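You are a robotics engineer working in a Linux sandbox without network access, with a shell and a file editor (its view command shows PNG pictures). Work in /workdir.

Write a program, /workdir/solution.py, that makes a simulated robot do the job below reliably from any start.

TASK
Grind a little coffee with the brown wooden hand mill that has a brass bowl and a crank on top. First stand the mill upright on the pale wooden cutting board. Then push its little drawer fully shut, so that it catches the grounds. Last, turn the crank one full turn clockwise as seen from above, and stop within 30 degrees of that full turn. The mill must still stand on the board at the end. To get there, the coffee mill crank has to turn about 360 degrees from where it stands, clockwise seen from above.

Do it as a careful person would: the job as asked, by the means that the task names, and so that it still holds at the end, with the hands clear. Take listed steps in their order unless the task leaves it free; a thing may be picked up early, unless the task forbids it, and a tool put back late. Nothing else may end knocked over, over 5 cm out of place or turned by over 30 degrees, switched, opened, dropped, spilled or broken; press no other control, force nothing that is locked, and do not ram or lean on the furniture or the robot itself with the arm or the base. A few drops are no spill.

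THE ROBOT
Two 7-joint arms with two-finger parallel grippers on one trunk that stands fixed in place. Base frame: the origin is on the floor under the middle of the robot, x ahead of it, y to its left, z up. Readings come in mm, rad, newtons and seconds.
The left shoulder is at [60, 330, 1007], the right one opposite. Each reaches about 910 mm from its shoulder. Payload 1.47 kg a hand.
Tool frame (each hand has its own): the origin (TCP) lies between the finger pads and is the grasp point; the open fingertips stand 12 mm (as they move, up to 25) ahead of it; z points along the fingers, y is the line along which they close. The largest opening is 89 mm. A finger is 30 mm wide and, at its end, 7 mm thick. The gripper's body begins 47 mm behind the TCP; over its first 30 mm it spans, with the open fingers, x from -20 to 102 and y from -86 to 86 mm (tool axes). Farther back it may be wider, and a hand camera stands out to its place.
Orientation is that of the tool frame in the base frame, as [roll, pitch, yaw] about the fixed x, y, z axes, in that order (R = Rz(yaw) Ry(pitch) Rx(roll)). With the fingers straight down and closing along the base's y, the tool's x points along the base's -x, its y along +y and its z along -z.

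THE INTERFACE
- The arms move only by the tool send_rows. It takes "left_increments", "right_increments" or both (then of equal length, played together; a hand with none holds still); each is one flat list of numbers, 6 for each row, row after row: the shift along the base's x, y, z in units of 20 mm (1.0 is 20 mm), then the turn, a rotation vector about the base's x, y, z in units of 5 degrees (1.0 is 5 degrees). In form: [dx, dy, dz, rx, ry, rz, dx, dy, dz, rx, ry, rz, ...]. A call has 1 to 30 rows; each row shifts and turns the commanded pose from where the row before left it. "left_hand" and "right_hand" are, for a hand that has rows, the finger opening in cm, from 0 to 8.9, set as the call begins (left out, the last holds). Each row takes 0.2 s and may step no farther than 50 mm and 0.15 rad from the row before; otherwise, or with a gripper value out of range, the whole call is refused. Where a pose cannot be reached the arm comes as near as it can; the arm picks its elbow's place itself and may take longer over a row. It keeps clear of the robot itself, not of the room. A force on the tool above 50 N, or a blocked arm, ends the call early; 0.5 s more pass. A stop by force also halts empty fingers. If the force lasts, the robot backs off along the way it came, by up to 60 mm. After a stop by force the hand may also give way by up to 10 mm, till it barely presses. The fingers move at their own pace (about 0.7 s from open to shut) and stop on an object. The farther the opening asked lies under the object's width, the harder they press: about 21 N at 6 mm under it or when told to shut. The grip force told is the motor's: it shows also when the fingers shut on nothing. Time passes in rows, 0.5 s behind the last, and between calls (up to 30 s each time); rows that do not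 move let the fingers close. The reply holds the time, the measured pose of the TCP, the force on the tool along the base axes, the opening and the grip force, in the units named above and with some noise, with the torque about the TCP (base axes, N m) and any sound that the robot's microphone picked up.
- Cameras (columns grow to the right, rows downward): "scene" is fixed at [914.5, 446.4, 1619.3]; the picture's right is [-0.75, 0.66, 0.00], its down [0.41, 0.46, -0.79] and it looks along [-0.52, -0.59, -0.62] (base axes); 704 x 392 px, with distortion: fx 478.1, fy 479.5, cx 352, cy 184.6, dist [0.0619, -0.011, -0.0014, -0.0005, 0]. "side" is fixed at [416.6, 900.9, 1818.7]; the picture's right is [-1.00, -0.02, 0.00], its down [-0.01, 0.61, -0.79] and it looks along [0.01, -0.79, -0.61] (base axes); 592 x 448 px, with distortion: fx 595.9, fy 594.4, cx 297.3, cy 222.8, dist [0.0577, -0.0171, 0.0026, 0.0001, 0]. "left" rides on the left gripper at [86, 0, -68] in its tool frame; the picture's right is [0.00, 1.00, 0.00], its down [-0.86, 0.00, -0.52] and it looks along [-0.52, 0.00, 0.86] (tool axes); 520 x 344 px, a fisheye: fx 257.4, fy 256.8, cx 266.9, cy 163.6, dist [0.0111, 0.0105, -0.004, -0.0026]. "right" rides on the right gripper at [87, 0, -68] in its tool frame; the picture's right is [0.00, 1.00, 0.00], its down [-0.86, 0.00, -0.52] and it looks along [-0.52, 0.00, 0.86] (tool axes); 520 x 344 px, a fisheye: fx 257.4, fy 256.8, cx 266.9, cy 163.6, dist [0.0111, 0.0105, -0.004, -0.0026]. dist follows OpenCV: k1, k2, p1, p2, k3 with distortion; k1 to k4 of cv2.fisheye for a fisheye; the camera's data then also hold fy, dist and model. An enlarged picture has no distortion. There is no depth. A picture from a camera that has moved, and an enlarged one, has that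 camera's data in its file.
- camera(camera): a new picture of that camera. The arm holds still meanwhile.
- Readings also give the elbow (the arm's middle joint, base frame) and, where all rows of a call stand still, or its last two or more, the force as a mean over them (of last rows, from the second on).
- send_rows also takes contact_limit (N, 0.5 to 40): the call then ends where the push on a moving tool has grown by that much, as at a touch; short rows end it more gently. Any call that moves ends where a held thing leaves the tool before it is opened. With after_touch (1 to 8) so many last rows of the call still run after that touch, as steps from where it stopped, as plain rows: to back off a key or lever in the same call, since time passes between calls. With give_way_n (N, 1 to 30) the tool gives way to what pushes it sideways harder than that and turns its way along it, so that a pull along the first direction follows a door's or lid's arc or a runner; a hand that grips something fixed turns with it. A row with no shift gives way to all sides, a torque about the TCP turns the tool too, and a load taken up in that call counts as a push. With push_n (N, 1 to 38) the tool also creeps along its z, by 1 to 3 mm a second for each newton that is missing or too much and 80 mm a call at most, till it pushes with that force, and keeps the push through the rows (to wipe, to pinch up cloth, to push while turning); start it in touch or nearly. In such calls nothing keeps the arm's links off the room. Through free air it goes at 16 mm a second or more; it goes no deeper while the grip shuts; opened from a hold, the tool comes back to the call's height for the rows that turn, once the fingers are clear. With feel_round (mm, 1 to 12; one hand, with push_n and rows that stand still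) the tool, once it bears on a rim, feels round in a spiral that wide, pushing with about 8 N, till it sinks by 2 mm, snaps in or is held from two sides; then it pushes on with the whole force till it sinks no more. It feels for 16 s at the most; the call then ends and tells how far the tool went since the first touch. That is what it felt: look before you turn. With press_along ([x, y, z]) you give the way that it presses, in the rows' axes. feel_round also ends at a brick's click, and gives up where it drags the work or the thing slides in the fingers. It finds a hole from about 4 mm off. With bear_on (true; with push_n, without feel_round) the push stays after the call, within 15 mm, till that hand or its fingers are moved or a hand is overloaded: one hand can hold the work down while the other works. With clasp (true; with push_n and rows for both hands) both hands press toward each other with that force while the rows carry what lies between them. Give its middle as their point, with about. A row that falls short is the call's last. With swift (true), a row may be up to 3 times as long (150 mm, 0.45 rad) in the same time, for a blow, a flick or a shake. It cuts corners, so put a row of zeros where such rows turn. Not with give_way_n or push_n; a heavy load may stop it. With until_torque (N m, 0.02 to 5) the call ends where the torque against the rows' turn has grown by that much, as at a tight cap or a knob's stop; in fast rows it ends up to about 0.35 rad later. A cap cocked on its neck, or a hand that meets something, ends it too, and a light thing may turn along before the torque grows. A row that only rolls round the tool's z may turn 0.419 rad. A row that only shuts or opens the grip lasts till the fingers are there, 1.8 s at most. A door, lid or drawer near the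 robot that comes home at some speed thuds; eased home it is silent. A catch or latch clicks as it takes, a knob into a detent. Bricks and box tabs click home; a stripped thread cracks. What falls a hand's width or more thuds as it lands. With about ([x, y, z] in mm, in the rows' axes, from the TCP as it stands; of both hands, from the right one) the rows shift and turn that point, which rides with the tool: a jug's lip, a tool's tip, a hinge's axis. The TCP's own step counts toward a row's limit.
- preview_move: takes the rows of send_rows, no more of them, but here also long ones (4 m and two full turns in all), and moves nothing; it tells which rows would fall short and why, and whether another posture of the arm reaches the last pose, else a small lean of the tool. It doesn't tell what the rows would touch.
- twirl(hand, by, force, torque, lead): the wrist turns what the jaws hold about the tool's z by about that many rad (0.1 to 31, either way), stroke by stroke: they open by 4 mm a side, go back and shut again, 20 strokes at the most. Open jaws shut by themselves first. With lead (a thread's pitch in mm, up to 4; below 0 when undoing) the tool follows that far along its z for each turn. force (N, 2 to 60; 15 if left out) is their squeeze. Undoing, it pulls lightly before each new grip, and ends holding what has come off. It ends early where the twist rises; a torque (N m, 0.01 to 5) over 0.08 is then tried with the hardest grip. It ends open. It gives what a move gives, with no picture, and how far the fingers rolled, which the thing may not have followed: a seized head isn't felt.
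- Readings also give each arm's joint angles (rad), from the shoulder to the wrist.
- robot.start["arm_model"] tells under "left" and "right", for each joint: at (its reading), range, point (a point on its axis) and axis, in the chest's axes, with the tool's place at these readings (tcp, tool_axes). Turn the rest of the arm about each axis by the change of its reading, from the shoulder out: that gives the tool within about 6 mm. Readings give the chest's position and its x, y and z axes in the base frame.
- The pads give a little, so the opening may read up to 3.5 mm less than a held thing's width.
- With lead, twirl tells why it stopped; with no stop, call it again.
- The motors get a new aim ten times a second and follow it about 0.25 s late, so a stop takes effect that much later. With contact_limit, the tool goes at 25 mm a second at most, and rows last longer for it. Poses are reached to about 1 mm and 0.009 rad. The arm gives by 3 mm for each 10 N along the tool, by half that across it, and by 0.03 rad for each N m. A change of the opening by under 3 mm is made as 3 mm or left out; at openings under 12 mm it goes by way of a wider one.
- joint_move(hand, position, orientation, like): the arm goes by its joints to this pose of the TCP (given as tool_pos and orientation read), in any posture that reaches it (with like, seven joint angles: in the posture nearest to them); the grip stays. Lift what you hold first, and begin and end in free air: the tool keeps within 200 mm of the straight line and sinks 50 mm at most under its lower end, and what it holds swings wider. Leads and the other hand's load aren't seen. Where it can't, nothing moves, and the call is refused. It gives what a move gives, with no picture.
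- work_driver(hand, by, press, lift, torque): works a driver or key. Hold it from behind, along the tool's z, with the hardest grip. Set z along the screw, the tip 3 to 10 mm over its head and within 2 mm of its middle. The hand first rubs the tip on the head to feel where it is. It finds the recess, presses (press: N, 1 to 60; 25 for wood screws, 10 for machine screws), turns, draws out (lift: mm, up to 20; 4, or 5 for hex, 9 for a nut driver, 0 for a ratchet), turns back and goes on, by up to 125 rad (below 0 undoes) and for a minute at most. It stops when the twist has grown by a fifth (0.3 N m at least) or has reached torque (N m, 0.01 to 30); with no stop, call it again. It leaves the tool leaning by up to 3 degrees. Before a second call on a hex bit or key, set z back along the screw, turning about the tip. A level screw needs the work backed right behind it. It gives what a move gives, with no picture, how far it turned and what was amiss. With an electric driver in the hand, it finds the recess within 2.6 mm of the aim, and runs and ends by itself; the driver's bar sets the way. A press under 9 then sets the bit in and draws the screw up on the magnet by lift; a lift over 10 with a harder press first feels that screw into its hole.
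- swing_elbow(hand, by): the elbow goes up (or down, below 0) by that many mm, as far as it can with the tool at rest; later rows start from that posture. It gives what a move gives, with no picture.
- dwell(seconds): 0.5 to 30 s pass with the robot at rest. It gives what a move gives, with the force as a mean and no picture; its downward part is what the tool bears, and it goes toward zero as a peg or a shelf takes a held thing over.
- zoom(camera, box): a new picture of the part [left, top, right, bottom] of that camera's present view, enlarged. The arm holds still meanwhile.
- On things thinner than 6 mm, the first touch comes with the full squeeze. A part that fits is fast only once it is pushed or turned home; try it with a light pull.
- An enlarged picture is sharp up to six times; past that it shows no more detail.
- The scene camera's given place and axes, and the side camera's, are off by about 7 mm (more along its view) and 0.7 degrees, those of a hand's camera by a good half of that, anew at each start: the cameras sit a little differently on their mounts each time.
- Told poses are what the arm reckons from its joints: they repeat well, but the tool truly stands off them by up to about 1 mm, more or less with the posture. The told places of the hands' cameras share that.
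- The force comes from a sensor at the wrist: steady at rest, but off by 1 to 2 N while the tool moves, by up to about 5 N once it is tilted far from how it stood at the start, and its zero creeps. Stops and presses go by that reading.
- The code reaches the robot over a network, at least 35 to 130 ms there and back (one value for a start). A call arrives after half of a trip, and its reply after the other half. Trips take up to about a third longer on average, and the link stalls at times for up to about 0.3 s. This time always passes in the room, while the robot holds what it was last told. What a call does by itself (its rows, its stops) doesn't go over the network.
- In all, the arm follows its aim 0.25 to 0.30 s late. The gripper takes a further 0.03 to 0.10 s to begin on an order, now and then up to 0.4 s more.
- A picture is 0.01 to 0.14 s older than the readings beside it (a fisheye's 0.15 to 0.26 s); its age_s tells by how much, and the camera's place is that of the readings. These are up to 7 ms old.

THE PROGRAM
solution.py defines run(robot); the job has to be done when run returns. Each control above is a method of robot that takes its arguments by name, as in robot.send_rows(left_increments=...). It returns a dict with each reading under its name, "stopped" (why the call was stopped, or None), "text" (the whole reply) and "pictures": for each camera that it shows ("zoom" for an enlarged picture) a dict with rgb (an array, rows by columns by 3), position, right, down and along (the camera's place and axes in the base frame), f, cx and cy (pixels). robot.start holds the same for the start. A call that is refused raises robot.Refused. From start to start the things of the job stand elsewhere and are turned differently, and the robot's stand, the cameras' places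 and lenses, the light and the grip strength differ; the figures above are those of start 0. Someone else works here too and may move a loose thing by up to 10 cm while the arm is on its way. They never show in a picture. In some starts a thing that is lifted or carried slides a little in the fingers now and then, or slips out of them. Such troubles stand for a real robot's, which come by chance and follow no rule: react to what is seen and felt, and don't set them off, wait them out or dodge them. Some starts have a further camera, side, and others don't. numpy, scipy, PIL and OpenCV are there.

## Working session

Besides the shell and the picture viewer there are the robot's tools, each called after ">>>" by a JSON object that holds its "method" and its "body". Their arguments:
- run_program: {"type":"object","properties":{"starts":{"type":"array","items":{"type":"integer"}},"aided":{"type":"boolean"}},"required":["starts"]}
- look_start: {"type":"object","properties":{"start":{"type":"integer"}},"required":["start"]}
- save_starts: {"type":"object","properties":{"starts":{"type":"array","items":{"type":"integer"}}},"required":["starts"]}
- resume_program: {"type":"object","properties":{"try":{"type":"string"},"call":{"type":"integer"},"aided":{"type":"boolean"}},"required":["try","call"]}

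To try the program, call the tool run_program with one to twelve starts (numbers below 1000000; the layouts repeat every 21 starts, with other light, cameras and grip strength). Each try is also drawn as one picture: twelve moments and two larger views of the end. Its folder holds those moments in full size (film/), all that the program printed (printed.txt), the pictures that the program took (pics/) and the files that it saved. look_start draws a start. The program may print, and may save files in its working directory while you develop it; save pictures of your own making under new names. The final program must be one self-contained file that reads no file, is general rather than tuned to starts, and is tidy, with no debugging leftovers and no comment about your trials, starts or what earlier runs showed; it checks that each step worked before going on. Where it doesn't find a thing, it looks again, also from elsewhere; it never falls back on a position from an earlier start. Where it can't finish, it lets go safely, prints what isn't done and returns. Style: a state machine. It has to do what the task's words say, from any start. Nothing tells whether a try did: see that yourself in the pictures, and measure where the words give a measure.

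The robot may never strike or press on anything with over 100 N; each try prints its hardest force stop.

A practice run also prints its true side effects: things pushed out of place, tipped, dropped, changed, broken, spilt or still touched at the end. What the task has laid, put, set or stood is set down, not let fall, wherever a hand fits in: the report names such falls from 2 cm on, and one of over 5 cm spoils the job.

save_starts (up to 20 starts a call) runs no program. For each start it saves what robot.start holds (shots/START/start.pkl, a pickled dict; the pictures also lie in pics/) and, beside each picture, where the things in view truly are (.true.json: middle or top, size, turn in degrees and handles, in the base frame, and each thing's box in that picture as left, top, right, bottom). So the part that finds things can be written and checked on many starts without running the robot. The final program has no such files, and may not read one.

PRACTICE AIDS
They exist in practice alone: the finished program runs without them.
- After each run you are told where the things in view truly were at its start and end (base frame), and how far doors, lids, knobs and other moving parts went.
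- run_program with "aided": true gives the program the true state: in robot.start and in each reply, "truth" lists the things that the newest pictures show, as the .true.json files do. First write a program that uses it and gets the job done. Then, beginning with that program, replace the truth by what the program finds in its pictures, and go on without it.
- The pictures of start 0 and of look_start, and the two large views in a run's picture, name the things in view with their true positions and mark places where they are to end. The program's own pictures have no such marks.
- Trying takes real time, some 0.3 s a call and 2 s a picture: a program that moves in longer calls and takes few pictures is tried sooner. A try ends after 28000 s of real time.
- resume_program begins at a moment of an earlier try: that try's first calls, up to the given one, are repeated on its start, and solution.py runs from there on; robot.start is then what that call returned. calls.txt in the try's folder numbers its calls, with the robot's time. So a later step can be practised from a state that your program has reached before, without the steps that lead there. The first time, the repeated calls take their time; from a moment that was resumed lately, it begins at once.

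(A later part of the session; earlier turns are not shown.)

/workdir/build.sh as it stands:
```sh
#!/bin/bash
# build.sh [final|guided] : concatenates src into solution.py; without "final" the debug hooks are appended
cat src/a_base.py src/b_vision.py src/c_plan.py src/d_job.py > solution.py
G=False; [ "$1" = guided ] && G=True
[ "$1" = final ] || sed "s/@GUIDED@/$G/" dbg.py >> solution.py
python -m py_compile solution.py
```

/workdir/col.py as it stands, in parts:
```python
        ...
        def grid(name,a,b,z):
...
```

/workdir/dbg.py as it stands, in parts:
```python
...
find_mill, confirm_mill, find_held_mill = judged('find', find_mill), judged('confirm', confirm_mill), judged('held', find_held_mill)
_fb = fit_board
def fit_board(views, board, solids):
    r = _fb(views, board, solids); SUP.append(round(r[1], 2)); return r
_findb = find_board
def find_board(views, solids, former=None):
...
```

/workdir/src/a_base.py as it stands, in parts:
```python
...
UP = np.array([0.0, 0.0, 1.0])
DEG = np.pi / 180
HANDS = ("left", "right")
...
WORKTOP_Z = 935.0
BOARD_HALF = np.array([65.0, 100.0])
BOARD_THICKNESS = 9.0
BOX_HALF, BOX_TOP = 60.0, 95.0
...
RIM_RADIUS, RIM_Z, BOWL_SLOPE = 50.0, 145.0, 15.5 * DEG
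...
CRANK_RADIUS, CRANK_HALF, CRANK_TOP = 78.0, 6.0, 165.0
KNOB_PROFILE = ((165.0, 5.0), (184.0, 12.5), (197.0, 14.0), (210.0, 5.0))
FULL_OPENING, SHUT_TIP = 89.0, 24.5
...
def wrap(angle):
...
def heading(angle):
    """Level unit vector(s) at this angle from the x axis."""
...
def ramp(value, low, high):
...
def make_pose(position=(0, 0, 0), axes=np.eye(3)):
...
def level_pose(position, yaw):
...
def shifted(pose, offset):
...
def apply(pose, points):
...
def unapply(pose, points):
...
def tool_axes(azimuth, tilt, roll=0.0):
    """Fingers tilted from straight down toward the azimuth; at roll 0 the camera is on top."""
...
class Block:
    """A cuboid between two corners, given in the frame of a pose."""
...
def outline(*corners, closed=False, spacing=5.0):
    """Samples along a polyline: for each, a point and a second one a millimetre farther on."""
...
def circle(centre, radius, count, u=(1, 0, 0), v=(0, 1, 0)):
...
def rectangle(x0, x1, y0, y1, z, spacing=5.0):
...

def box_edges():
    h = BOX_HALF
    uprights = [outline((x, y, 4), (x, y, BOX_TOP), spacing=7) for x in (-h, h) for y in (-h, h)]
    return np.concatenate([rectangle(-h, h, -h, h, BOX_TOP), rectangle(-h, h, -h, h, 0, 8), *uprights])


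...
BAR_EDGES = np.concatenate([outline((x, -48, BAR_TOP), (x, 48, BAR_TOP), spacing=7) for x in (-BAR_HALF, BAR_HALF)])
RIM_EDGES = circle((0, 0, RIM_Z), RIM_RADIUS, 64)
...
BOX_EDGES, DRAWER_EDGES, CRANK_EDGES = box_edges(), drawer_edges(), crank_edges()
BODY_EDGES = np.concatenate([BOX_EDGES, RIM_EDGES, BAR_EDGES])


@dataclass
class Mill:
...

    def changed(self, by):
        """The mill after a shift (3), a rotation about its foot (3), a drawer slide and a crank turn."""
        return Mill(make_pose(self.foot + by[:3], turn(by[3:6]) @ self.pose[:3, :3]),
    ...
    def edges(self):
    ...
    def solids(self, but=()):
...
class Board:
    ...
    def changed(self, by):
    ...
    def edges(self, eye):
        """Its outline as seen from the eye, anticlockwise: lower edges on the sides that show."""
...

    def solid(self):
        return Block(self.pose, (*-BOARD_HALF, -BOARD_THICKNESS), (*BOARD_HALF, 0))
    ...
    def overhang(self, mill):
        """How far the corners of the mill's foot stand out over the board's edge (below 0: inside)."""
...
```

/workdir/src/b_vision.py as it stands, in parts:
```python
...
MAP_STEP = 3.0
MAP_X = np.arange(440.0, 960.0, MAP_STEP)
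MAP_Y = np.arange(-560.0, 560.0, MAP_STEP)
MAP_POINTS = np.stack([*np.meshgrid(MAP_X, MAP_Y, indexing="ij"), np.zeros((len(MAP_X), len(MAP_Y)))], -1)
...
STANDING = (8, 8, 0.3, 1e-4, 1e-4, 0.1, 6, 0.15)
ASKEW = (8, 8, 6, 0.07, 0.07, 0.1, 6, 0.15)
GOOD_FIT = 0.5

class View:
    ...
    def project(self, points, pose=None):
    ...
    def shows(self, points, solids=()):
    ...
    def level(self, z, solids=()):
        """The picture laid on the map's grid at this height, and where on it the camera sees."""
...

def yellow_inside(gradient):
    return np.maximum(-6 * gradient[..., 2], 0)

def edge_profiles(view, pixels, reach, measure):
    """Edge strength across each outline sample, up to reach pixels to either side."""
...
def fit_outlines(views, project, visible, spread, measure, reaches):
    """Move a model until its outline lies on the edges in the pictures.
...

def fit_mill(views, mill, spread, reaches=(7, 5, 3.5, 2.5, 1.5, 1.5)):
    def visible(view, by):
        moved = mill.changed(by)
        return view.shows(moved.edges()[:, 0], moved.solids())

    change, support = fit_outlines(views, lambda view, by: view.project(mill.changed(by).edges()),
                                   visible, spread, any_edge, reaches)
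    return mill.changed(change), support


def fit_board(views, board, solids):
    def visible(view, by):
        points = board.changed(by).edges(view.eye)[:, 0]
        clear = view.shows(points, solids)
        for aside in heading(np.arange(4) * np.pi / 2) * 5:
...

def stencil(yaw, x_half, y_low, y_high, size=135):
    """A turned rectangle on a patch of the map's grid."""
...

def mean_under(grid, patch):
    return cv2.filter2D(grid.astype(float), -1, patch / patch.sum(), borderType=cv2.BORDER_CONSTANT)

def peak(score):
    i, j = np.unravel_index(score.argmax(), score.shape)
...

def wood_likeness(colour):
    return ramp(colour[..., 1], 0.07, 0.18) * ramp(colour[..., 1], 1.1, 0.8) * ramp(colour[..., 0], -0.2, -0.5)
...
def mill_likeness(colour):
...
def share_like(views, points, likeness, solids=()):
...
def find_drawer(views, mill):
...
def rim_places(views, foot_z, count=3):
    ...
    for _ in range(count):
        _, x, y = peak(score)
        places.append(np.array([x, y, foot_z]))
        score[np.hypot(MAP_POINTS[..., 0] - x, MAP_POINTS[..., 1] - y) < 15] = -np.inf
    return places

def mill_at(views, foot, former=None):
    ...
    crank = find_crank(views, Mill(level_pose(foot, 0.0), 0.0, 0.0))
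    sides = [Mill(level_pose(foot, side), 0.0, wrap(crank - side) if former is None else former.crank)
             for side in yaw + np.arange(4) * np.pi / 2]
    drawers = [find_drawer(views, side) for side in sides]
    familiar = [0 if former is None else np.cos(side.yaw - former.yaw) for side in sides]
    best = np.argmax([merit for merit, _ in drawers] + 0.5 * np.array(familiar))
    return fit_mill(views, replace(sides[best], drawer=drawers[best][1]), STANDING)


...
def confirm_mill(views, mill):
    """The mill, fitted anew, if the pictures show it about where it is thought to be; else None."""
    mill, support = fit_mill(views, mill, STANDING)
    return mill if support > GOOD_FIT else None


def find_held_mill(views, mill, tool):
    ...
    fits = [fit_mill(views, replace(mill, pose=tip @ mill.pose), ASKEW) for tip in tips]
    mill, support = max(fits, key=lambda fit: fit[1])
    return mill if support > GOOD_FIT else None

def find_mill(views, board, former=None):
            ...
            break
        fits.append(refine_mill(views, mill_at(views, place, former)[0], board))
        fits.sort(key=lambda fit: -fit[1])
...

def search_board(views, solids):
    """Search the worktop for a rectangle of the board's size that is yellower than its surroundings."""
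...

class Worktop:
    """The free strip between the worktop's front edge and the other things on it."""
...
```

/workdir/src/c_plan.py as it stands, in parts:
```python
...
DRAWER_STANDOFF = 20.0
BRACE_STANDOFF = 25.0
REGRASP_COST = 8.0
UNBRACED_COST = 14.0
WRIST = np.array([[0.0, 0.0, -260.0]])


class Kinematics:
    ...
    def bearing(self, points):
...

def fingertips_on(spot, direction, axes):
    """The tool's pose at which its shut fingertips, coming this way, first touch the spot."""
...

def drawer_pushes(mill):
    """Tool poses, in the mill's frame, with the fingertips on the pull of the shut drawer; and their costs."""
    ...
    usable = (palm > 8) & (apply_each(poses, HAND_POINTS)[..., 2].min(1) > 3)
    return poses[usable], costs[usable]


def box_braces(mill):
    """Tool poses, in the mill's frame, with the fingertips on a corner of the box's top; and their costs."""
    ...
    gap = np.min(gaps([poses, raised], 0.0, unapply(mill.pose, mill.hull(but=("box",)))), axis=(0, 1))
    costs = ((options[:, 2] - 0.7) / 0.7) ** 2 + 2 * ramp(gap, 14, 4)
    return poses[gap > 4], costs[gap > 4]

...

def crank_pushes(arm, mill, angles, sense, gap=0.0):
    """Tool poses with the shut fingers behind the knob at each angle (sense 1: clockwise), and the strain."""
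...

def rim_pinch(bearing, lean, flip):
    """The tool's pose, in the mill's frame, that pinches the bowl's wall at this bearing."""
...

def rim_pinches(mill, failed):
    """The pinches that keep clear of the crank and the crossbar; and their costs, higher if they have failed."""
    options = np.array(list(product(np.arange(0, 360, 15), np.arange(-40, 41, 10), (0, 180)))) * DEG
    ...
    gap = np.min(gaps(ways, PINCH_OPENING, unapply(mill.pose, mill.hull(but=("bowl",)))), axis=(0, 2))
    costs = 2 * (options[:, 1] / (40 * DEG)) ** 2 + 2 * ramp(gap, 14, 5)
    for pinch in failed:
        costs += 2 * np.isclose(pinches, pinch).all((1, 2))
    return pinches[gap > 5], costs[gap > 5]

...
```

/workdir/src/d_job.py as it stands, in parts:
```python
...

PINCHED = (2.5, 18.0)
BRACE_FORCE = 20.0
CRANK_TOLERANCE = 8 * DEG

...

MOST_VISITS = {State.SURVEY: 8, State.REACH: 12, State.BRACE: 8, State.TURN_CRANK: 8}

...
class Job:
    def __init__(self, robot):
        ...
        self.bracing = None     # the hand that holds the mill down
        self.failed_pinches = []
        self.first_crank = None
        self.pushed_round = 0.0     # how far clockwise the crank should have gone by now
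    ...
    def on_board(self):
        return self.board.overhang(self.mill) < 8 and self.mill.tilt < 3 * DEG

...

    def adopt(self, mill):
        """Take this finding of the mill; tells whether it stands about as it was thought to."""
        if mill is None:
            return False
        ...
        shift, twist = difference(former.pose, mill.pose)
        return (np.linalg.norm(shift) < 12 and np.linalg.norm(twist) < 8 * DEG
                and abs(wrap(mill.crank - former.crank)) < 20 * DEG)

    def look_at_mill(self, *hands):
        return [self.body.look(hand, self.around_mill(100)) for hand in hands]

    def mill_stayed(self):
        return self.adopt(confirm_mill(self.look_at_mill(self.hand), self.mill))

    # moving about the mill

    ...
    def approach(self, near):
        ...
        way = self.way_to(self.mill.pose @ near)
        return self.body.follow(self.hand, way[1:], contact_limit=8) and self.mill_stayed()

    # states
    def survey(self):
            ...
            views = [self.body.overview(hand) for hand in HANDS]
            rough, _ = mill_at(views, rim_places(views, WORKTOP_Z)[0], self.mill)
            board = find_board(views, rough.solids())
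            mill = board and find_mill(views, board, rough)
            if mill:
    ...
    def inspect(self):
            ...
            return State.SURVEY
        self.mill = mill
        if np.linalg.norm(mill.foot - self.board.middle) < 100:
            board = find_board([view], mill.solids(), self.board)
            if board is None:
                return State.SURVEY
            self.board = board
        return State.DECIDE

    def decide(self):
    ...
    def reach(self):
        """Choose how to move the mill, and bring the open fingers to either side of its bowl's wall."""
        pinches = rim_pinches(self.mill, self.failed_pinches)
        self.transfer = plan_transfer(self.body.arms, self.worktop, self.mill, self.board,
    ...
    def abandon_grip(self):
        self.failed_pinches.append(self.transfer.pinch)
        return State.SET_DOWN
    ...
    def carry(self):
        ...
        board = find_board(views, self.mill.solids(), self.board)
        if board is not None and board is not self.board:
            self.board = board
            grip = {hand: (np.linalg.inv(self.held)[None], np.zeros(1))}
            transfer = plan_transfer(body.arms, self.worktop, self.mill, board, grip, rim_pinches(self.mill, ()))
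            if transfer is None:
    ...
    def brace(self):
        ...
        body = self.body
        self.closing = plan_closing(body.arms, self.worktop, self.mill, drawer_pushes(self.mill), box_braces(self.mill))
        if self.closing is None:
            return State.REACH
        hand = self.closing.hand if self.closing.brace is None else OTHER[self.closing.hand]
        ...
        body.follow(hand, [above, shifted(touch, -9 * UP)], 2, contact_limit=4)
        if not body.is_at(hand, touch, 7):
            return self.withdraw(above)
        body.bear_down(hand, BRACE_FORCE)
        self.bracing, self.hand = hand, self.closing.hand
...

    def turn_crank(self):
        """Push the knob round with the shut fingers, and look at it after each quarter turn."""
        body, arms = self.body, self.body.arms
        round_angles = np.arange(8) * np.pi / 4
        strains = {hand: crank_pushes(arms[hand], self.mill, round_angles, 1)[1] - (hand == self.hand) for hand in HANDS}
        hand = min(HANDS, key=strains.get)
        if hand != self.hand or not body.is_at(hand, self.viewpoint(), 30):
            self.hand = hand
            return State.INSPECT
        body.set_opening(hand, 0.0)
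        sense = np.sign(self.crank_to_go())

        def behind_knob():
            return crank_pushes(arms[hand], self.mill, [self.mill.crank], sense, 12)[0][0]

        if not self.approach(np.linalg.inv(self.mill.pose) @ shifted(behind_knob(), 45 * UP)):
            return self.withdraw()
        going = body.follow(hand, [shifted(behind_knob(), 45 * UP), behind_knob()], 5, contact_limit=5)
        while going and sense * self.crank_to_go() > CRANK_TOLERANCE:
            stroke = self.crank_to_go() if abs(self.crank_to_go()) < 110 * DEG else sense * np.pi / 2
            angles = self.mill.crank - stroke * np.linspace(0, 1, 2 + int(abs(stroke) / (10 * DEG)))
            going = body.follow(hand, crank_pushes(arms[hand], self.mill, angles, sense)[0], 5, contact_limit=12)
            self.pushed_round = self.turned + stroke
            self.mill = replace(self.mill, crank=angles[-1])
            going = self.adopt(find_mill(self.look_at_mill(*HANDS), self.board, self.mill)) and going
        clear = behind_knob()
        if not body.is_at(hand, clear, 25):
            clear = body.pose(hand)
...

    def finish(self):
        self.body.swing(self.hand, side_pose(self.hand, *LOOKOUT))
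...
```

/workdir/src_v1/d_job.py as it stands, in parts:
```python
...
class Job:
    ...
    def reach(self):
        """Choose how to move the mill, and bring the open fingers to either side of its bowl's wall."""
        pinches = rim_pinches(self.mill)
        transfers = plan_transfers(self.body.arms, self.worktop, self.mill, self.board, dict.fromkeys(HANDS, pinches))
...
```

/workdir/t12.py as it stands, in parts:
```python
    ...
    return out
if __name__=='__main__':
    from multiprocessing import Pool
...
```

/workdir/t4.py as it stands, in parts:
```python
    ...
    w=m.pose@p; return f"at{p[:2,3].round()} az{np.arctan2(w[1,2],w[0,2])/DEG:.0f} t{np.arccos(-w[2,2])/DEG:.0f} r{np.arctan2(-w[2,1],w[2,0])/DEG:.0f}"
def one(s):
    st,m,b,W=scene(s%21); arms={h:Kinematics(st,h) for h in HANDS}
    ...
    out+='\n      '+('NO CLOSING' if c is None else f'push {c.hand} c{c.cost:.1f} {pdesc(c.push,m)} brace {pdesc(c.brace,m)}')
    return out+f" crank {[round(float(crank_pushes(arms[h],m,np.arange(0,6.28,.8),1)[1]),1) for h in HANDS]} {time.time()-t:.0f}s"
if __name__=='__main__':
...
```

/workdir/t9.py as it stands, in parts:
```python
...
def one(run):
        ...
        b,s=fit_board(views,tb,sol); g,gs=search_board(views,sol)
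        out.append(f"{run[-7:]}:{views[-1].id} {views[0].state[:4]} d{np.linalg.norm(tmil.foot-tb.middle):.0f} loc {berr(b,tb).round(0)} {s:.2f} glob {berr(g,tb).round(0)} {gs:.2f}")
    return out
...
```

```bash
cd /workdir; cp -r src src_v2; python - <<'E'
import re
def sub(path, old, new, n=1):
    s=open(path).read(); assert s.count(old)>=1, (path, old[:60]); open(path,'w').write(s.replace(old,new) if n==0 else s.replace(old,new,n))
def cut(path, a, b, new=''):
    s=open(path).read(); i=s.index(a); j=s.index(b,i); open(path,'w').write(s[:i]+new+s[j:])
A,B,C,D=['src/'+f for f in ('a_base.py','b_vision.py','c_plan.py','d_job.py')]
# board
cut(A,'    def changed(self, by):\n        return Board(','    def solid(self):')
cut(B,'def yellow_inside','def edge_profiles')
cut(B,'def fit_board','def stencil')
cut(B,'def stencil','def mean_under','''def stencil(yaw, half):
    """A turned rectangle on a patch of the map's grid."""
    ticks = np.arange(-159, 160, MAP_STEP)
    points = unapply(level_pose((0, 0, 0), yaw), np.stack(np.meshgrid(ticks, ticks, [0], indexing="ij"), -1)[:, :, 0])
    return ramp((np.abs(points[..., :2]) - half).max(-1), MAP_STEP / 2, -MAP_STEP / 2)


''')
cut(B,'def search_board','class Worktop','''def board_evidence(views, solids):
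    """On the map: +1 where the board's yellower wood shows, -1 where the worktop's does, else 0."""
    total, count = 0.0, 0.0
    for view in views:
        colour, seen = view.level(WORKTOP_Z + BOARD_THICKNESS / 2, solids)
        bright, red, yellow = np.moveaxis(colour - view.worktop, -1, 0)
        wood = ndimage.binary_erosion(seen, iterations=2) & (bright > -1) & (np.abs(red) < 0.15) & (np.abs(yellow - 0.05) < 0.25)
        total += wood * (2 * ramp(yellow - 0.15 * np.maximum(bright, -0.4), 0.02, 0.09) - 1)
        count += wood
    return total / np.maximum(count, 1)


def find_board(views, solids, former=None):
    """The board, or None. A former finding is kept unless the pictures clearly speak against it."""
    evidence = board_evidence(views, solids)
    yaws = np.arange(0, 180, 2) * DEG
    scores = []
    for yaw in yaws:
        inside = stencil(yaw, BOARD_HALF)
        around = stencil(yaw, BOARD_HALF + 25) - inside
        scores.append(mean_under(evidence, inside) - 0.5 * mean_under(np.maximum(evidence, 0), around))
    scores = np.array(scores)
    if former is not None:
        away = (np.linalg.norm((MAP_POINTS - former.middle)[..., :2], axis=-1)
                + 50 * np.abs(wrap(2 * (yaws - former.yaw)))[:, None, None])
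        scores -= away / 4000
        if scores.max() < scores[away < 9].max() + 0.07:
            return former
    elif scores.max() < 0.35:
        return None
    k, i, j = np.unravel_index(scores.argmax(), scores.shape)
    return Board(level_pose((MAP_X[i], MAP_Y[j], WORKTOP_Z + BOARD_THICKNESS), yaws[k]))


''')
cut(B,'def peak(score):','def wood_likeness')
sub(B,'''        _, x, y = peak(score)
        places.append(np.array([x, y, foot_z]))
        score[np.hypot(MAP_POINTS[..., 0] - x, MAP_POINTS[..., 1] - y) < 15] = -np.inf
''','''        best = MAP_POINTS[np.unravel_index(score.argmax(), score.shape)]
        places.append(best + UP * foot_z)
        score[np.linalg.norm(MAP_POINTS - best, axis=-1) < 15] = -np.inf
''')
# mill quality
sub(A,'''def box_edges():
    h = BOX_HALF
    uprights = [outline((x, y, 4), (x, y, BOX_TOP), spacing=7) for x in (-h, h) for y in (-h, h)]
    return np.concatenate([rectangle(-h, h, -h, h, BOX_TOP), rectangle(-h, h, -h, h, 0, 8), *uprights])
''','''def box_edges(inset=0.0):
    h, top = BOX_HALF - inset, BOX_TOP - inset
    uprights = [outline((x, y, inset + 4), (x, y, top), spacing=7) for x in (-h, h) for y in (-h, h)]
    return np.concatenate([rectangle(-h, h, -h, h, top), rectangle(-h, h, -h, h, inset, 8), *uprights])
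''')
sub(A,'''BODY_EDGES = np.concatenate([BOX_EDGES, RIM_EDGES, BAR_EDGES])
''','''BODY_EDGES = np.concatenate([BOX_EDGES, RIM_EDGES, BAR_EDGES])
CORE_POINTS = np.concatenate([box_edges(5.0), circle((0, 0, RIM_Z - 3), RIM_RADIUS - 5, 32)])[:, 0]
''')
cut(B,'def fit_mill(','def stencil','''def fit_mill(views, mill, spread, reaches=(7, 5, 3.5, 2.5, 1.5, 1.5)):
    """The fitted mill, and how well it fits: its outline has to lie on edges, and the inside be of its colours."""
    def visible(view, by):
        moved = mill.changed(by)
        return view.shows(moved.edges()[:, 0], moved.solids())

    change, support = fit_outlines(views, lambda view, by: view.project(mill.changed(by).edges()),
                                   visible, spread, any_edge, reaches)
    fitted = mill.changed(change)
    hollow = share_like(views, apply(fitted.pose, CORE_POINTS), lambda colour: mill_likeness(colour) < 0.3)
    return fitted, support - hollow


''')
sub(B,'GOOD_FIT = 0.5','GOOD_FIT = 0.43')
sub(B,'''    mill, support = fit_mill(views, mill, STANDING)
    return mill if support > GOOD_FIT else None
''','''    fitted, quality = fit_mill(views, mill, STANDING)
    return replace(fitted, crank=mill.crank) if quality > GOOD_FIT else None
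''')
sub(B,'''    mill, support = max(fits, key=lambda fit: fit[1])
    return mill if support > GOOD_FIT else None''','''    mill, quality = max(fits, key=lambda fit: fit[1])
    return mill if quality > GOOD_FIT else None''')
E
cat > t13.py <<'E'
from t8 import *
SUP=[]; _f=fit_mill
def fit_mill(*a):
    r=_f(*a); SUP.append(r[1]); return r
def berr(b,t): return np.r_[unapply(t.pose,b.middle)[:2],((b.yaw-t.yaw)/DEG+90)%180-90]
def one(run):
    out=[]
    for run,kind,views,args,T in cases([run],KINDS,36):
        t=truemill(T); st=views[0].state; SUP.clear(); tag=f'{run[-7:]}:{views[-1].id}'
        if kind=='board':
            if st=='survey': out.append((tag,'board',st,berr(find_board(views,t.solids()),trueboard(T)),1))
            continue
        if st=='turn_crank' and len(views)==2: continue
        m={'find':find_mill,'confirm':confirm_mill,'held':find_held_mill}[kind](views,*args)
        out.append((tag,kind,st+('N' if views[0].picture.get('model') else 'Z'),None if m is None else merr(m,t),max(SUP)))
        if kind=='find' and st=='inspect':
            rng=np.random.default_rng(views[-1].id); SUP.clear()
            f=t.changed(np.r_[heading(rng.uniform(0,6.28))*rng.uniform(15,100),0,0,rng.normal()*0.25,0,rng.uniform(-2,2)]); m=find_mill(views,args[0],f)
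            out.append((tag,'moved',st,None if m is None else merr(m,t),max(SUP)))
    return out
KINDS=['board','find','confirm','held']
if __name__=='__main__':
    from multiprocessing import Pool
    if sys.argv[1:]: RUNS=sorted(glob.glob(f'runs/{sys.argv[1]}_*'))
    R=sum(Pool(2).map(one,RUNS),[]); pickle.dump(R,open('r13.pkl','wb'))
    np.set_printoptions(precision=1)
    for key in sorted({r[1:3] for r in R}):
        Q=[r for r in R if r[1:3]==key]; E=np.array([r[3] for r in Q if r[3] is not None])
        print(key,len(Q),'none',[r[0] for r in Q if r[3] is None],'q',np.percentile([r[4] for r in Q],[0,10,50]).round(2).tolist(),'\n   mean',E.mean(0),'sd',E.std(0),'max',np.abs(E).max(0))
E
time OMP_NUM_THREADS=1 timeout 570 python t13.py
```

```text
multiprocessing.pool.RemoteTraceback: 
"""
Traceback (most recent call last):
  File "/workdir/t13.py", line 15, in one
    out.append((tag,kind,st+('N' if views[0].picture.get('model') else 'Z'),None if m is None else merr(m,t),max(SUP)))
                                                                                                             ~~~^^^^^
ValueError: max() iterable argument is empty
"""

The above exception was the direct cause of the following exception:

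Traceback (most recent call last):
  File "/workdir/t13.py", line 25, in <module>
    R=sum(Pool(2).map(one,RUNS),[]); pickle.dump(R,open('r13.pkl','wb'))
          ~~~~~~~~~~~^^^^^^^^^^
ValueError: max() iterable argument is empty

real	0m20.260s
user	0m31.910s
sys	0m2.686s
```

```bash
cd /workdir; sed -i 's/^def berr/import tv; tv.fit_mill=fit_mill\ndef berr/' t13.py; time OMP_NUM_THREADS=1 timeout 570 python t13.py
```

```text
('board', 'survey') 20 none [] q [1.0, 1.0, 1.0] 
   mean [0.5 0.4 0. ] sd [1.6 1.4 0.6] max [3.8 4.4 1. ]
('confirm', 'braceN') 17 none [] q [0.48, 0.52, 0.64] 
   mean [-0.4 -0.4 -0.5 -0.2  0.  -1.6  0.1] sd [0.8 0.8 0.2 0.6 0.  1.3 0.7] max [1.9 1.9 0.8 1.6 0.  3.2 1.3]
('confirm', 'braceZ') 17 none [] q [0.62, 0.67, 0.73] 
   mean [-0.3 -0.3 -0.3 -0.3  0.  -1.3  0.5] sd [1.  1.3 0.1 0.5 0.  1.4 0.7] max [2.4 2.4 0.5 1.3 0.  3.2 1.9]
('confirm', 'reachN') 55 none [] q [0.56, 0.62, 0.74] 
   mean [-0.2 -0.  -0.6 -0.   0.  -1.7  0.5] sd [0.6 0.9 0.3 0.4 0.  1.5 1.7] max [2.  3.  1.4 0.8 0.  5.7 6.4]
('confirm', 'reachZ') 29 none [] q [0.55, 0.59, 0.74] 
   mean [-0.1 -0.3 -0.3 -0.2  0.  -0.9  0.4] sd [1.1 0.9 0.2 0.4 0.  1.3 1.1] max [2.5 2.9 0.7 1.  0.  4.4 3.9]
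('confirm', 'shut_drawerN') 33 none [] q [0.53, 0.61, 0.74] 
   mean [ 0.1 -0.6 -0.7 -0.8  0.  -0.7 -1.9] sd [1.3 1.7 0.2 1.  0.  1.2 2.4] max [4.7 4.2 1.2 3.2 0.  3.7 8.3]
('confirm', 'shut_drawerZ') 1 none [] q [0.64, 0.64, 0.64] 
   mean [ 0.1 -1.8 -1.2 -0.2  0.  -7.3 -3.5] sd [0. 0. 0. 0. 0. 0. 0.] max [0.1 1.8 1.2 0.2 0.  7.3 3.5]
('confirm', 'turn_crankN') 3 none [] q [0.64, 0.64, 0.66] 
   mean [-0.2  0.3 -0.3 -0.4  0.   0.4  1. ] sd [0.5 0.2 0.1 0.4 0.  0.4 0.2] max [0.8 0.6 0.5 0.7 0.  0.8 1.2]
('confirm', 'turn_crankZ') 14 none [] q [0.57, 0.68, 0.75] 
   mean [-0.1 -0.5 -0.3  0.1  0.   0.9  0.6] sd [0.5 1.3 0.1 0.3 0.  1.7 0.6] max [1.  2.9 0.4 0.9 0.  4.8 1.6]
('find', 'inspectZ') 70 none [] q [0.48, 0.59, 0.7] 
   mean [-0.2 -0.4 -0.2 -0.2  0.   0.3  0.5] sd [1.  0.9 0.1 0.5 0.  1.7 0.7] max [2.2 3.3 0.4 1.5 0.  4.8 2.1]
('find', 'surveyN') 20 none [] q [0.52, 0.54, 0.61] 
   mean [ 0.6  0.2 -0.2 -0.2  0.  -1.2  0.3] sd [1.1 1.1 0.2 0.6 0.  2.1 1.2] max [3.2 2.5 0.5 1.3 0.  5.6 3.9]
('held', 'carryN') 102 none [] q [0.56, 0.67, 0.76] 
   mean [-0.1 -0.5  0.2  0.1  0.6 -1.1  0.2] sd [1.1 1.5 1.7 0.4 0.8 2.9 6. ] max [ 3.3  7.   9.7  1.2  6.2 12.2 22.9]
('moved', 'inspect') 70 none [] q [0.48, 0.58, 0.7] 
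   mean [-0.2 -0.4 -0.2 -0.2  0.   2.4  0.5] sd [1.  0.9 0.1 0.5 0.  5.5 0.7] max [ 2.2  3.3  0.4  1.5  0.  24.   2.1]
real	3m38.585s
user	6m28.536s
sys	0m7.360s
```

```bash
cd /workdir; cat > ed.py <<'E'
def sub(path, old, new):
    s=open(path).read(); assert s.count(old)==1, (path, s.count(old), old[:60]); open(path,'w').write(s.replace(old,new))
def cut(path, a, b, new=''):
    s=open(path).read(); i=s.index(a); j=s.index(b,i); open(path,'w').write(s[:i]+new+s[j:])
A,B,C,D=['src/'+f for f in ('a_base.py','b_vision.py','c_plan.py','d_job.py')]
E
python - <<'E'
from ed import *
sub(B,'''    sides = [Mill(level_pose(foot, side), 0.0, wrap(crank - side) if former is None else former.crank)
             for side in yaw + np.arange(4) * np.pi / 2]
    drawers = [find_drawer(views, side) for side in sides]
    familiar = [0 if former is None else np.cos(side.yaw - former.yaw) for side in sides]
    best = np.argmax([merit for merit, _ in drawers] + 0.5 * np.array(familiar))
    return fit_mill(views, replace(sides[best], drawer=drawers[best][1]), STANDING)
''','''    sides = []
    for side in yaw + np.arange(4) * np.pi / 2:
        mill = Mill(level_pose(foot, side), 0.0, wrap(crank - side))
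        merit, mill.drawer = find_drawer(views, mill)
        if former is not None:
            merit, mill.drawer = merit + 0.5 * np.cos(side - former.yaw), former.drawer
        sides.append((merit, mill))
    return fit_mill(views, max(sides, key=lambda side: side[0])[1], STANDING)[0]
''')
sub(B,'mill_at(views, place, former)[0]','mill_at(views, place, former)')
sub(C,'''BRACE_STANDOFF = 25.0
''','''BRACE_STANDOFF = 25.0
KNOB_STANDOFF = 45.0
''')
sub(C,'''WRIST = np.array([[0.0, 0.0, -260.0]])
''','''WRIST = np.array([[0.0, 0.0, -260.0]])
SHUT_FINGERS = Block(np.eye(4), (-15, -7.5, SHUT_TIP - 40), (15, 7.5, SHUT_TIP)).points(11)
''')
sub(C,'''def fingertips_on(''','''def repeat_cost(poses, failures):
    """The price of coming at the mill in much the same way as a try that failed."""
    return sum(3 * ramp((poses[:, :3, :3] * failure[:3, :3]).sum((1, 2)), 2.7, 3.0) for failure in failures)


def fingertips_on(''')
sub(C,'def drawer_pushes(mill):','def drawer_pushes(mill, failures=()):')
sub(C,'''    return poses[usable], costs[usable]
''','''    return poses[usable], (costs + repeat_cost(poses, failures))[usable]
''')
sub(C,'def box_braces(mill):','def box_braces(mill, failures=()):')
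sub(C,'''    costs = ((options[:, 2] - 0.7) / 0.7) ** 2 + 2 * ramp(gap, 14, 4)
''','''    costs = ((options[:, 2] - 0.7) / 0.7) ** 2 + 2 * ramp(gap, 14, 4) + repeat_cost(poses, failures)
''')
cut(C,'def crank_pushes(','def rim_pinch(','''def behind_knob(angle, sense, axes, gap=0.0):
    """The tool's pose, in the mill's frame, at which the foremost part of the shut fingers meets the knob
    squarely, so that they push along its path (sense 1: clockwise) and do not shove the mill."""
    outward, ahead = heading(angle), heading(angle - sense * np.pi / 2)
    fingers = SHUT_FINGERS @ axes.T
    height = CRANK_TOP + 14 - fingers[:, 2].min()
    lead = fingers @ ahead + np.interp(fingers[:, 2] + height, *np.transpose(KNOB_PROFILE), right=-50)
    aside = np.average(fingers @ outward, weights=np.exp((lead - lead.max()) / 1.2))
    return make_pose(outward * (CRANK_RADIUS - aside) - ahead * (lead.max() + gap) + UP * height, axes)


def crank_stroke(arm, mill, sweep, failures):
    """Tool poses, in the mill's frame, that come down behind the knob, push it round clockwise by the sweep
    and rise again; and their cost."""
    sense = np.sign(sweep)
    angles = mill.crank - sweep * np.linspace(0, 1, 2 + int(abs(sweep) / (3 * DEG)))
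    tilts = np.arange(10, 71, 5) * DEG
    strokes = []
    for tilt in tilts:
        axes = tool_axes(arm.bearing(mill.foot) - mill.yaw, tilt)
        before, after = (behind_knob(angle, sense, axes, 14) for angle in angles[[0, -1]])
        arc = [behind_knob(angle, sense, axes) for angle in angles]
        strokes.append([shifted(before, KNOB_STANDOFF * UP), before, *arc, after, shifted(after, KNOB_STANDOFF * UP)])
    strokes = np.array(strokes)
    costs = arm.path_strain(mill.pose @ strokes) + ((tilts - 0.3) / 0.45) ** 2 + repeat_cost(strokes[:, 0], failures)
    return strokes[costs.argmin()], costs.min()


''')
sub(C,'''def rim_pinches(mill, failed):
    """The pinches that keep clear of the crank and the crossbar; and their costs, higher if they have failed."""''','''def rim_pinches(mill, failures=()):
    """The pinches that keep clear of the crank and the crossbar; and their costs."""''')
sub(C,''' + 2 * ramp(gap, 14, 5)
    for pinch in failed:
        costs += 2 * np.isclose(pinches, pinch).all((1, 2))
''',''' + 2 * ramp(gap, 14, 5) + repeat_cost(pinches, failures)
''')
sub(D,'PINCHED = (2.5, 18.0)','PINCHED = (1.5, 18.0)')
sub(D,'CRANK_TOLERANCE = 8 * DEG','MOST_OVERHANG = 12.0\nLONGEST_STROKE = 135 * DEG\nCRANK_TOLERANCE = 12 * DEG')
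sub(D,'State.TURN_CRANK: 8}','State.TURN_CRANK: 16}')
sub(D,"        self.failed_pinches = []\n","        self.failures = []      # tool poses, in the mill's frame, that did not work\n")
sub(D,'overhang(self.mill) < 8','overhang(self.mill) < MOST_OVERHANG')
sub(D,'''        return (np.linalg.norm(shift) < 12 and np.linalg.norm(twist) < 8 * DEG
                and abs(wrap(mill.crank - former.crank)) < 20 * DEG)

    def look_at_mill(self, *hands):
        return [self.body.look(hand, self.around_mill(100)) for hand in hands]

    def mill_stayed(self):
        return self.adopt(confirm_mill(self.look_at_mill(self.hand), self.mill))
''','''        return np.linalg.norm(shift) < 12 and np.linalg.norm(twist) < 8 * DEG
''')
sub(D,'''    def adopt(self, mill):
        """Take this finding of the mill; tells whether it stands about as it was thought to."""
''','''    def mill_stayed(self):
        """Look at the mill again; tells whether it stands about as it was thought to."""
        mill = confirm_mill([self.body.look(self.hand, self.around_mill(100))], self.mill)
''')
sub(D,'''        return self.body.follow(self.hand, way[1:], contact_limit=8) and self.mill_stayed()
''','''        if not self.body.follow(self.hand, way[1:], contact_limit=8):
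            self.failures.append(near)
            return False
        return self.mill_stayed()
''')
sub(D,'''            rough, _ = mill_at(views, rim_places(views, WORKTOP_Z)[0], self.mill)
            board = find_board(views, rough.solids())
''','''            rough = mill_at(views, rim_places(views, WORKTOP_Z)[0], self.mill)
            board = find_board(views, rough.solids(), self.board)
''')
sub(D,'''        self.mill = mill
        if np.linalg.norm(mill.foot - self.board.middle) < 100:
            board = find_board([view], mill.solids(), self.board)
            if board is None:
                return State.SURVEY
            self.board = board
        return State.DECIDE
''','''        self.mill = mill
        if find_board([view], mill.solids(), self.board) is not self.board:
            return State.SURVEY
        return State.DECIDE
''')
sub(D,'rim_pinches(self.mill, self.failed_pinches)','rim_pinches(self.mill, self.failures)')
sub(D,'self.failed_pinches.append','self.failures.append')
sub(D,'if board is not None and board is not self.board:','if board is not self.board:')
sub(D,'rim_pinches(self.mill, ())','rim_pinches(self.mill)')
sub(D,'''        self.closing = plan_closing(body.arms, self.worktop, self.mill, drawer_pushes(self.mill), box_braces(self.mill))
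''','''        self.closing = plan_closing(body.arms, self.worktop, self.mill,
                                    drawer_pushes(self.mill, self.failures), box_braces(self.mill, self.failures))
''')
sub(D,'''        if not body.is_at(hand, touch, 7):
            return''','''        if not body.is_at(hand, touch, 7):
            self.failures.append(standoff)
            return''')
cut(D,'    def turn_crank(self):','    def finish(self):','''    def turn_crank(self):
        """Push the knob a stroke farther round with the shut fingers."""
        body = self.body
        sweep = self.crank_to_go() / np.ceil(abs(self.crank_to_go()) / LONGEST_STROKE)
        strokes = {hand: crank_stroke(body.arms[hand], self.mill, sweep, self.failures) for hand in HANDS}
        hand = min(HANDS, key=lambda hand: strokes[hand][1] - 0.7 * (hand == self.hand))
        stroke, cost = strokes[hand]
        if not np.isfinite(cost):
            raise Stuck("the crank is out of reach")
        self.take_over(hand)
        if not self.mill_stayed():
            return State.INSPECT
        body.set_opening(hand, 0.0)
        if not self.approach(stroke[0]):
            return self.withdraw()
        poses = self.mill.pose @ stroke
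        if not body.follow(hand, poses[:2], 5, contact_limit=4):
            self.failures.append(stroke[0])
            return self.withdraw(poses[0])
        went_round = body.follow(hand, poses[2:-2], 6, contact_limit=10)
        self.pushed_round = self.turned + sweep
        self.mill = replace(self.mill, crank=self.mill.crank - sweep)
        if went_round:
            return self.withdraw(*poses[-2:])
        return self.withdraw(shifted(body.pose(hand), KNOB_STANDOFF * UP))

''')
import re
s=open('dbg.py').read()
i=s.index('_fb = fit_board'); j=s.index('_findb = find_board'); s=s[:i]+s[j:]
open('dbg.py','w').write(s)
s=open('t4.py').read()
s=s.replace("[round(float(crank_pushes(arms[h],m,np.arange(0,6.28,.8),1)[1]),1) for h in HANDS]","[sdesc(arms,m,k) for k in range(3)]").replace("def one(s):","""def sdesc(arms,m,k):
    S={h:crank_stroke(arms[h],replace(m,crank=-k*2.094),2.094,()) for h in HANDS}; h=min(HANDS,key=lambda h:S[h][1]); return f'{h[0]} t{np.arccos(-S[h][0][0,2,2])/DEG:.0f} c{S[h][1]:.1f}'
def one(s):""").replace('Pool(4)','Pool(2)')
open('t4.py','w').write(s)
E
./build.sh; time OMP_NUM_THREADS=1 timeout 570 python t4.py 21 45
```

```text
21 e554 [630.  -7.] -165 B[ 684. -175.] | l c28.8 b210 l-20 spin 135 HI -> [619.  55.] yaw -30 | r c3.7 b210 l0 spin 17 HI -> [ 684. -175.] yaw -13
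      push right c1.9 at[   3. -104.] az97 t45 r45 brace at[-51.  51.] az-58 t35 r-90 crank ['r t40 c0.9', 'r t20 c0.0', 'r t40 c0.9'] 12s
22 e557 [662.  12.] 2 B[ 647. -145.] | r c3.6 b195 l0 spin -33 HI -> [ 647. -145.] yaw -31
      push right c1.8 at[  -5. -102.] az59 t35 r45 brace at[-54.  54.] az-76 t45 r-90 crank ['r t35 c0.5', 'r t20 c0.0', 'r t35 c0.5'] 5s
23 e557 [632. -70.] -122 B[ 731. -205.] | l c21.0 b210 l-10 spin 62 HI -> [622. -15.] yaw -60 | r c8.2 b210 l0 spin 64 HI -> [ 731. -205.] yaw 4
      push right c2.6 at[-14. -99.] az74 t35 r45 brace at[-54.  54.] az-41 t45 r-90 crank ['r t45 c1.6', 'r t30 c0.3', 'r t45 c1.9'] 13s
24 e557 [708.  94.] -93 B[612. -54.] | l c6.4 b210 l0 spin 14 HI -> [612. -54.] yaw -79
      push right c3.5 at[  -5. -100.] az11 t25 r45 brace at[-60.  51.] az-99 t55 r-90 crank ['r t25 c0.1', 'l t25 c0.1', 'r t30 c0.3'] 4s
25 e506 [641. 283.] -107 B[603. -14.] | l c4.9 b210 l0 spin 1 HI -> [603. -14.] yaw -106
      push left c3.1 at[   5. -100.] az-16 t25 r-45 brace at[60. 51.] az94 t55 r90 crank ['r t20 c0.0', 'l t30 c0.2', 'l t35 c0.5'] 4s
26 e554 [662. 220.] 27 B[ 648. -136.] | l c7.0 b165 l10 spin -35 HI -> [ 648. -136.] yaw -8
      push right c1.9 at[   3. -104.] az102 t45 r45 brace at[-51.  51.] az-53 t35 r-90 crank ['r t35 c0.6', 'r t20 c0.0', 'r t35 c0.6'] 5s
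27 e608 [761. 159.] -50 B[710. -33.] | l c8.7 b195 l-10 spin -22 HI -> [710. -33.] yaw -72
      push right c3.5 at[  -5. -100.] az18 t25 r45 brace at[-61.  48.] az-67 t55 r-0 crank ['r t40 c1.4', 'l t35 c0.6', 'r t45 c2.1'] 4s
28 e506 [613. 176.] -87 B[ 631. -170.] | l c8.4 b150 l0 spin 80 HI -> [ 614. -168.] yaw -7
      push right c2.0 at[   3. -104.] az103 t45 r45 brace at[-51.  51.] az-52 t35 r-90 crank ['r t30 c0.2', 'r t15 c0.0', 'r t30 c0.2'] 4s
29 e506 [706. 210.] -7 B[ 647. -141.] | l c8.7 b150 l10 spin 15 HI -> [ 647. -141.] yaw 8
      push right c2.1 at[  -5. -102.] az98 t35 r45 brace at[-51.  51.] az-37 t35 r90 crank ['r t35 c0.5', 'r t20 c0.0', 'r t35 c0.5'] 5s
30 e557 [626.  29.] -164 B[ 670. -162.] | l c18.0 b210 l-20 spin 104 low -> [622.  68.] yaw -60 | r c5.7 b210 l-10 spin 52 HI -> [ 670. -162.] yaw -8
      push right c1.9 at[   3. -104.] az102 t45 r45 brace at[-51.  51.] az-53 t35 r-90 crank ['r t40 c0.9', 'r t20 c0.0', 'r t40 c0.9'] 10s
31 e557 [747. 171.] -54 B[ 653. -129.] | l c10.7 b210 l-10 spin -29 HI -> [ 653. -129.] yaw -83
      push right c4.0 at[  -5. -100.] az7 t25 r45 brace at[-61.  44.] az-78 t55 r-90 crank ['r t25 c0.2', 'r t30 c0.2', 'r t30 c0.3'] 10s
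32 e506 [613. 212.] -52 B[682. -70.] | l c12.4 b210 l0 spin -26 HI -> [678. -53.] yaw -78
      push right c3.5 at[  -5. -100.] az12 t25 r45 brace at[-61.  44.] az-73 t55 r-90 crank ['r t35 c0.5', 'l t35 c0.5', 'r t40 c0.9'] 4s
33 e556 [614. 331.] -159 B[679. -65.] | l c9.5 b210 l-10 spin 85 HI -> [679. -65.] yaw -74
      push right c3.7 at[  -5. -100.] az16 t25 r45 brace at[-61.  48.] az-69 t55 r-0 crank ['r t35 c0.5', 'l t35 c0.5', 'r t40 c0.9'] 4s
34 e556 [707. -24.] -94 B[ 692. -224.] | l c15.7 b195 l-20 spin 34 low -> [621. -34.] yaw -60 | r c4.5 b210 l0 spin 59 HI -> [ 692. -224.] yaw -1
      push right c2.0 at[  -6. -104.] az89 t45 r45 brace at[-51.  51.] az-46 t35 r-90 crank ['r t40 c0.8', 'r t25 c0.1', 'r t40 c0.9'] 12s
35 e506 [604.  87.] 98 B[ 592. -231.] | r c5.3 b150 l0 spin -111 HI -> [ 592. -231.] yaw -13
      push right c1.9 at[   3. -104.] az97 t45 r45 brace at[-51.  51.] az-58 t35 r-90 crank ['r t25 c0.1', 'r t15 c0.0', 'r t25 c0.1'] 5s
36 e556 [672.  77.] 27 B[ 735. -121.] | r c11.0 b195 l0 spin -35 HI -> [ 735. -121.] yaw -8
      push right c1.8 at[  -0. -103.] az82 t45 r-0 brace at[-54.  54.] az-53 t45 r-90 crank ['r t50 c3.2', 'r t30 c0.3', 'r t50 c3.3'] 4s
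37 e556 [658. -47.] -121 B[ 644. -206.] | l c17.6 b210 l-10 spin 61 HI -> [621. -56.] yaw -60 | r c4.5 b195 l0 spin 78 HI -> [ 644. -206.] yaw 18
      push right c1.9 at[ -14. -100.] az88 t45 r45 brace at[-51.  51.] az-27 t35 r90 crank ['r t30 c0.2', 'r t20 c0.0', 'r t30 c0.2'] 14s
38 e556 [651.  93.] -11 B[ 611. -175.] | r c4.9 b210 l0 spin -22 HI -> [ 611. -175.] yaw -33
      push right c1.8 at[   3. -104.] az77 t45 r45 brace at[-54.  54.] az-78 t45 r-90 crank ['r t25 c0.2', 'r t15 c0.0', 'r t25 c0.2'] 5s
39 e556 [640. 131.] 41 B[ 709. -136.] | r c5.0 b180 l0 spin -32 HI -> [ 709. -136.] yaw 9
      push right c1.9 at[  -4. -104.] az79 t45 r-0 brace at[-51.  51.] az-36 t35 r90 crank ['r t45 c1.7', 'r t30 c0.2', 'r t45 c1.9'] 5s
40 e506 [615. 141.] -98 B[ 617. -191.] | l c15.4 b210 l10 spin 38 low -> [571. -41.] yaw -60 | r c4.8 b195 l0 spin 2 HI -> [ 617. -191.] yaw -58
      push right c3.2 at[  12. -101.] az72 t45 r-0 brace at[-59.  59.] az-103 t65 r-90 crank ['r t25 c0.1', 'r t20 c0.0', 'r t25 c0.1'] 14s
41 e556 [734.  -8.] -20 B[ 693. -221.] | r c7.3 b210 l-10 spin 30 HI -> [ 693. -221.] yaw 10
      push right c2.0 at[ -14. -100.] az80 t45 r45 brace at[-51.  51.] az-35 t35 r90 crank ['r t35 c0.6', 'r t25 c0.1', 'r t35 c0.6'] 4s
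42 e554 [615.  68.] -165 B[ 694. -241.] | l c15.9 b210 l-20 spin 105 low -> [619. -51.] yaw -60 | r c3.9 b210 l0 spin 47 HI -> [ 694. -241.] yaw -13
      push right c1.8 at[  -6. -104.] az77 t45 r45 brace at[-54.  54.] az-58 t45 r-90 crank ['r t40 c0.9', 'r t20 c0.0', 'r t40 c0.9'] 10s
43 e557 [637. -23.] 2 B[ 682. -184.] | r c3.5 b195 l0 spin -33 HI -> [ 682. -184.] yaw -31
      push right c1.7 at[  -5. -102.] az59 t35 r45 brace at[-54.  54.] az-76 t45 r-90 crank ['r t40 c0.9', 'r t20 c0.0', 'r t40 c0.8'] 5s
44 e557 [659.   4.] -122 B[ 757. -166.] | l c30.2 b210 l-10 spin 62 HI -> [622. -16.] yaw -60 | r c18.9 b210 l0 spin 64 HI -> [ 757. -166.] yaw 4
      push right c3.6 at[ -12. -101.] az54 t45 r0 brace at[-54.  54.] az-41 t45 r-90 crank ['r t50 c2.9', 'r t35 c0.5', 'r t50 c3.4'] 10s
real	1m34.333s
user	2m53.537s
sys	0m1.560s
```

```bash
cd /workdir; ./build.sh
```

```text
(no output)
```

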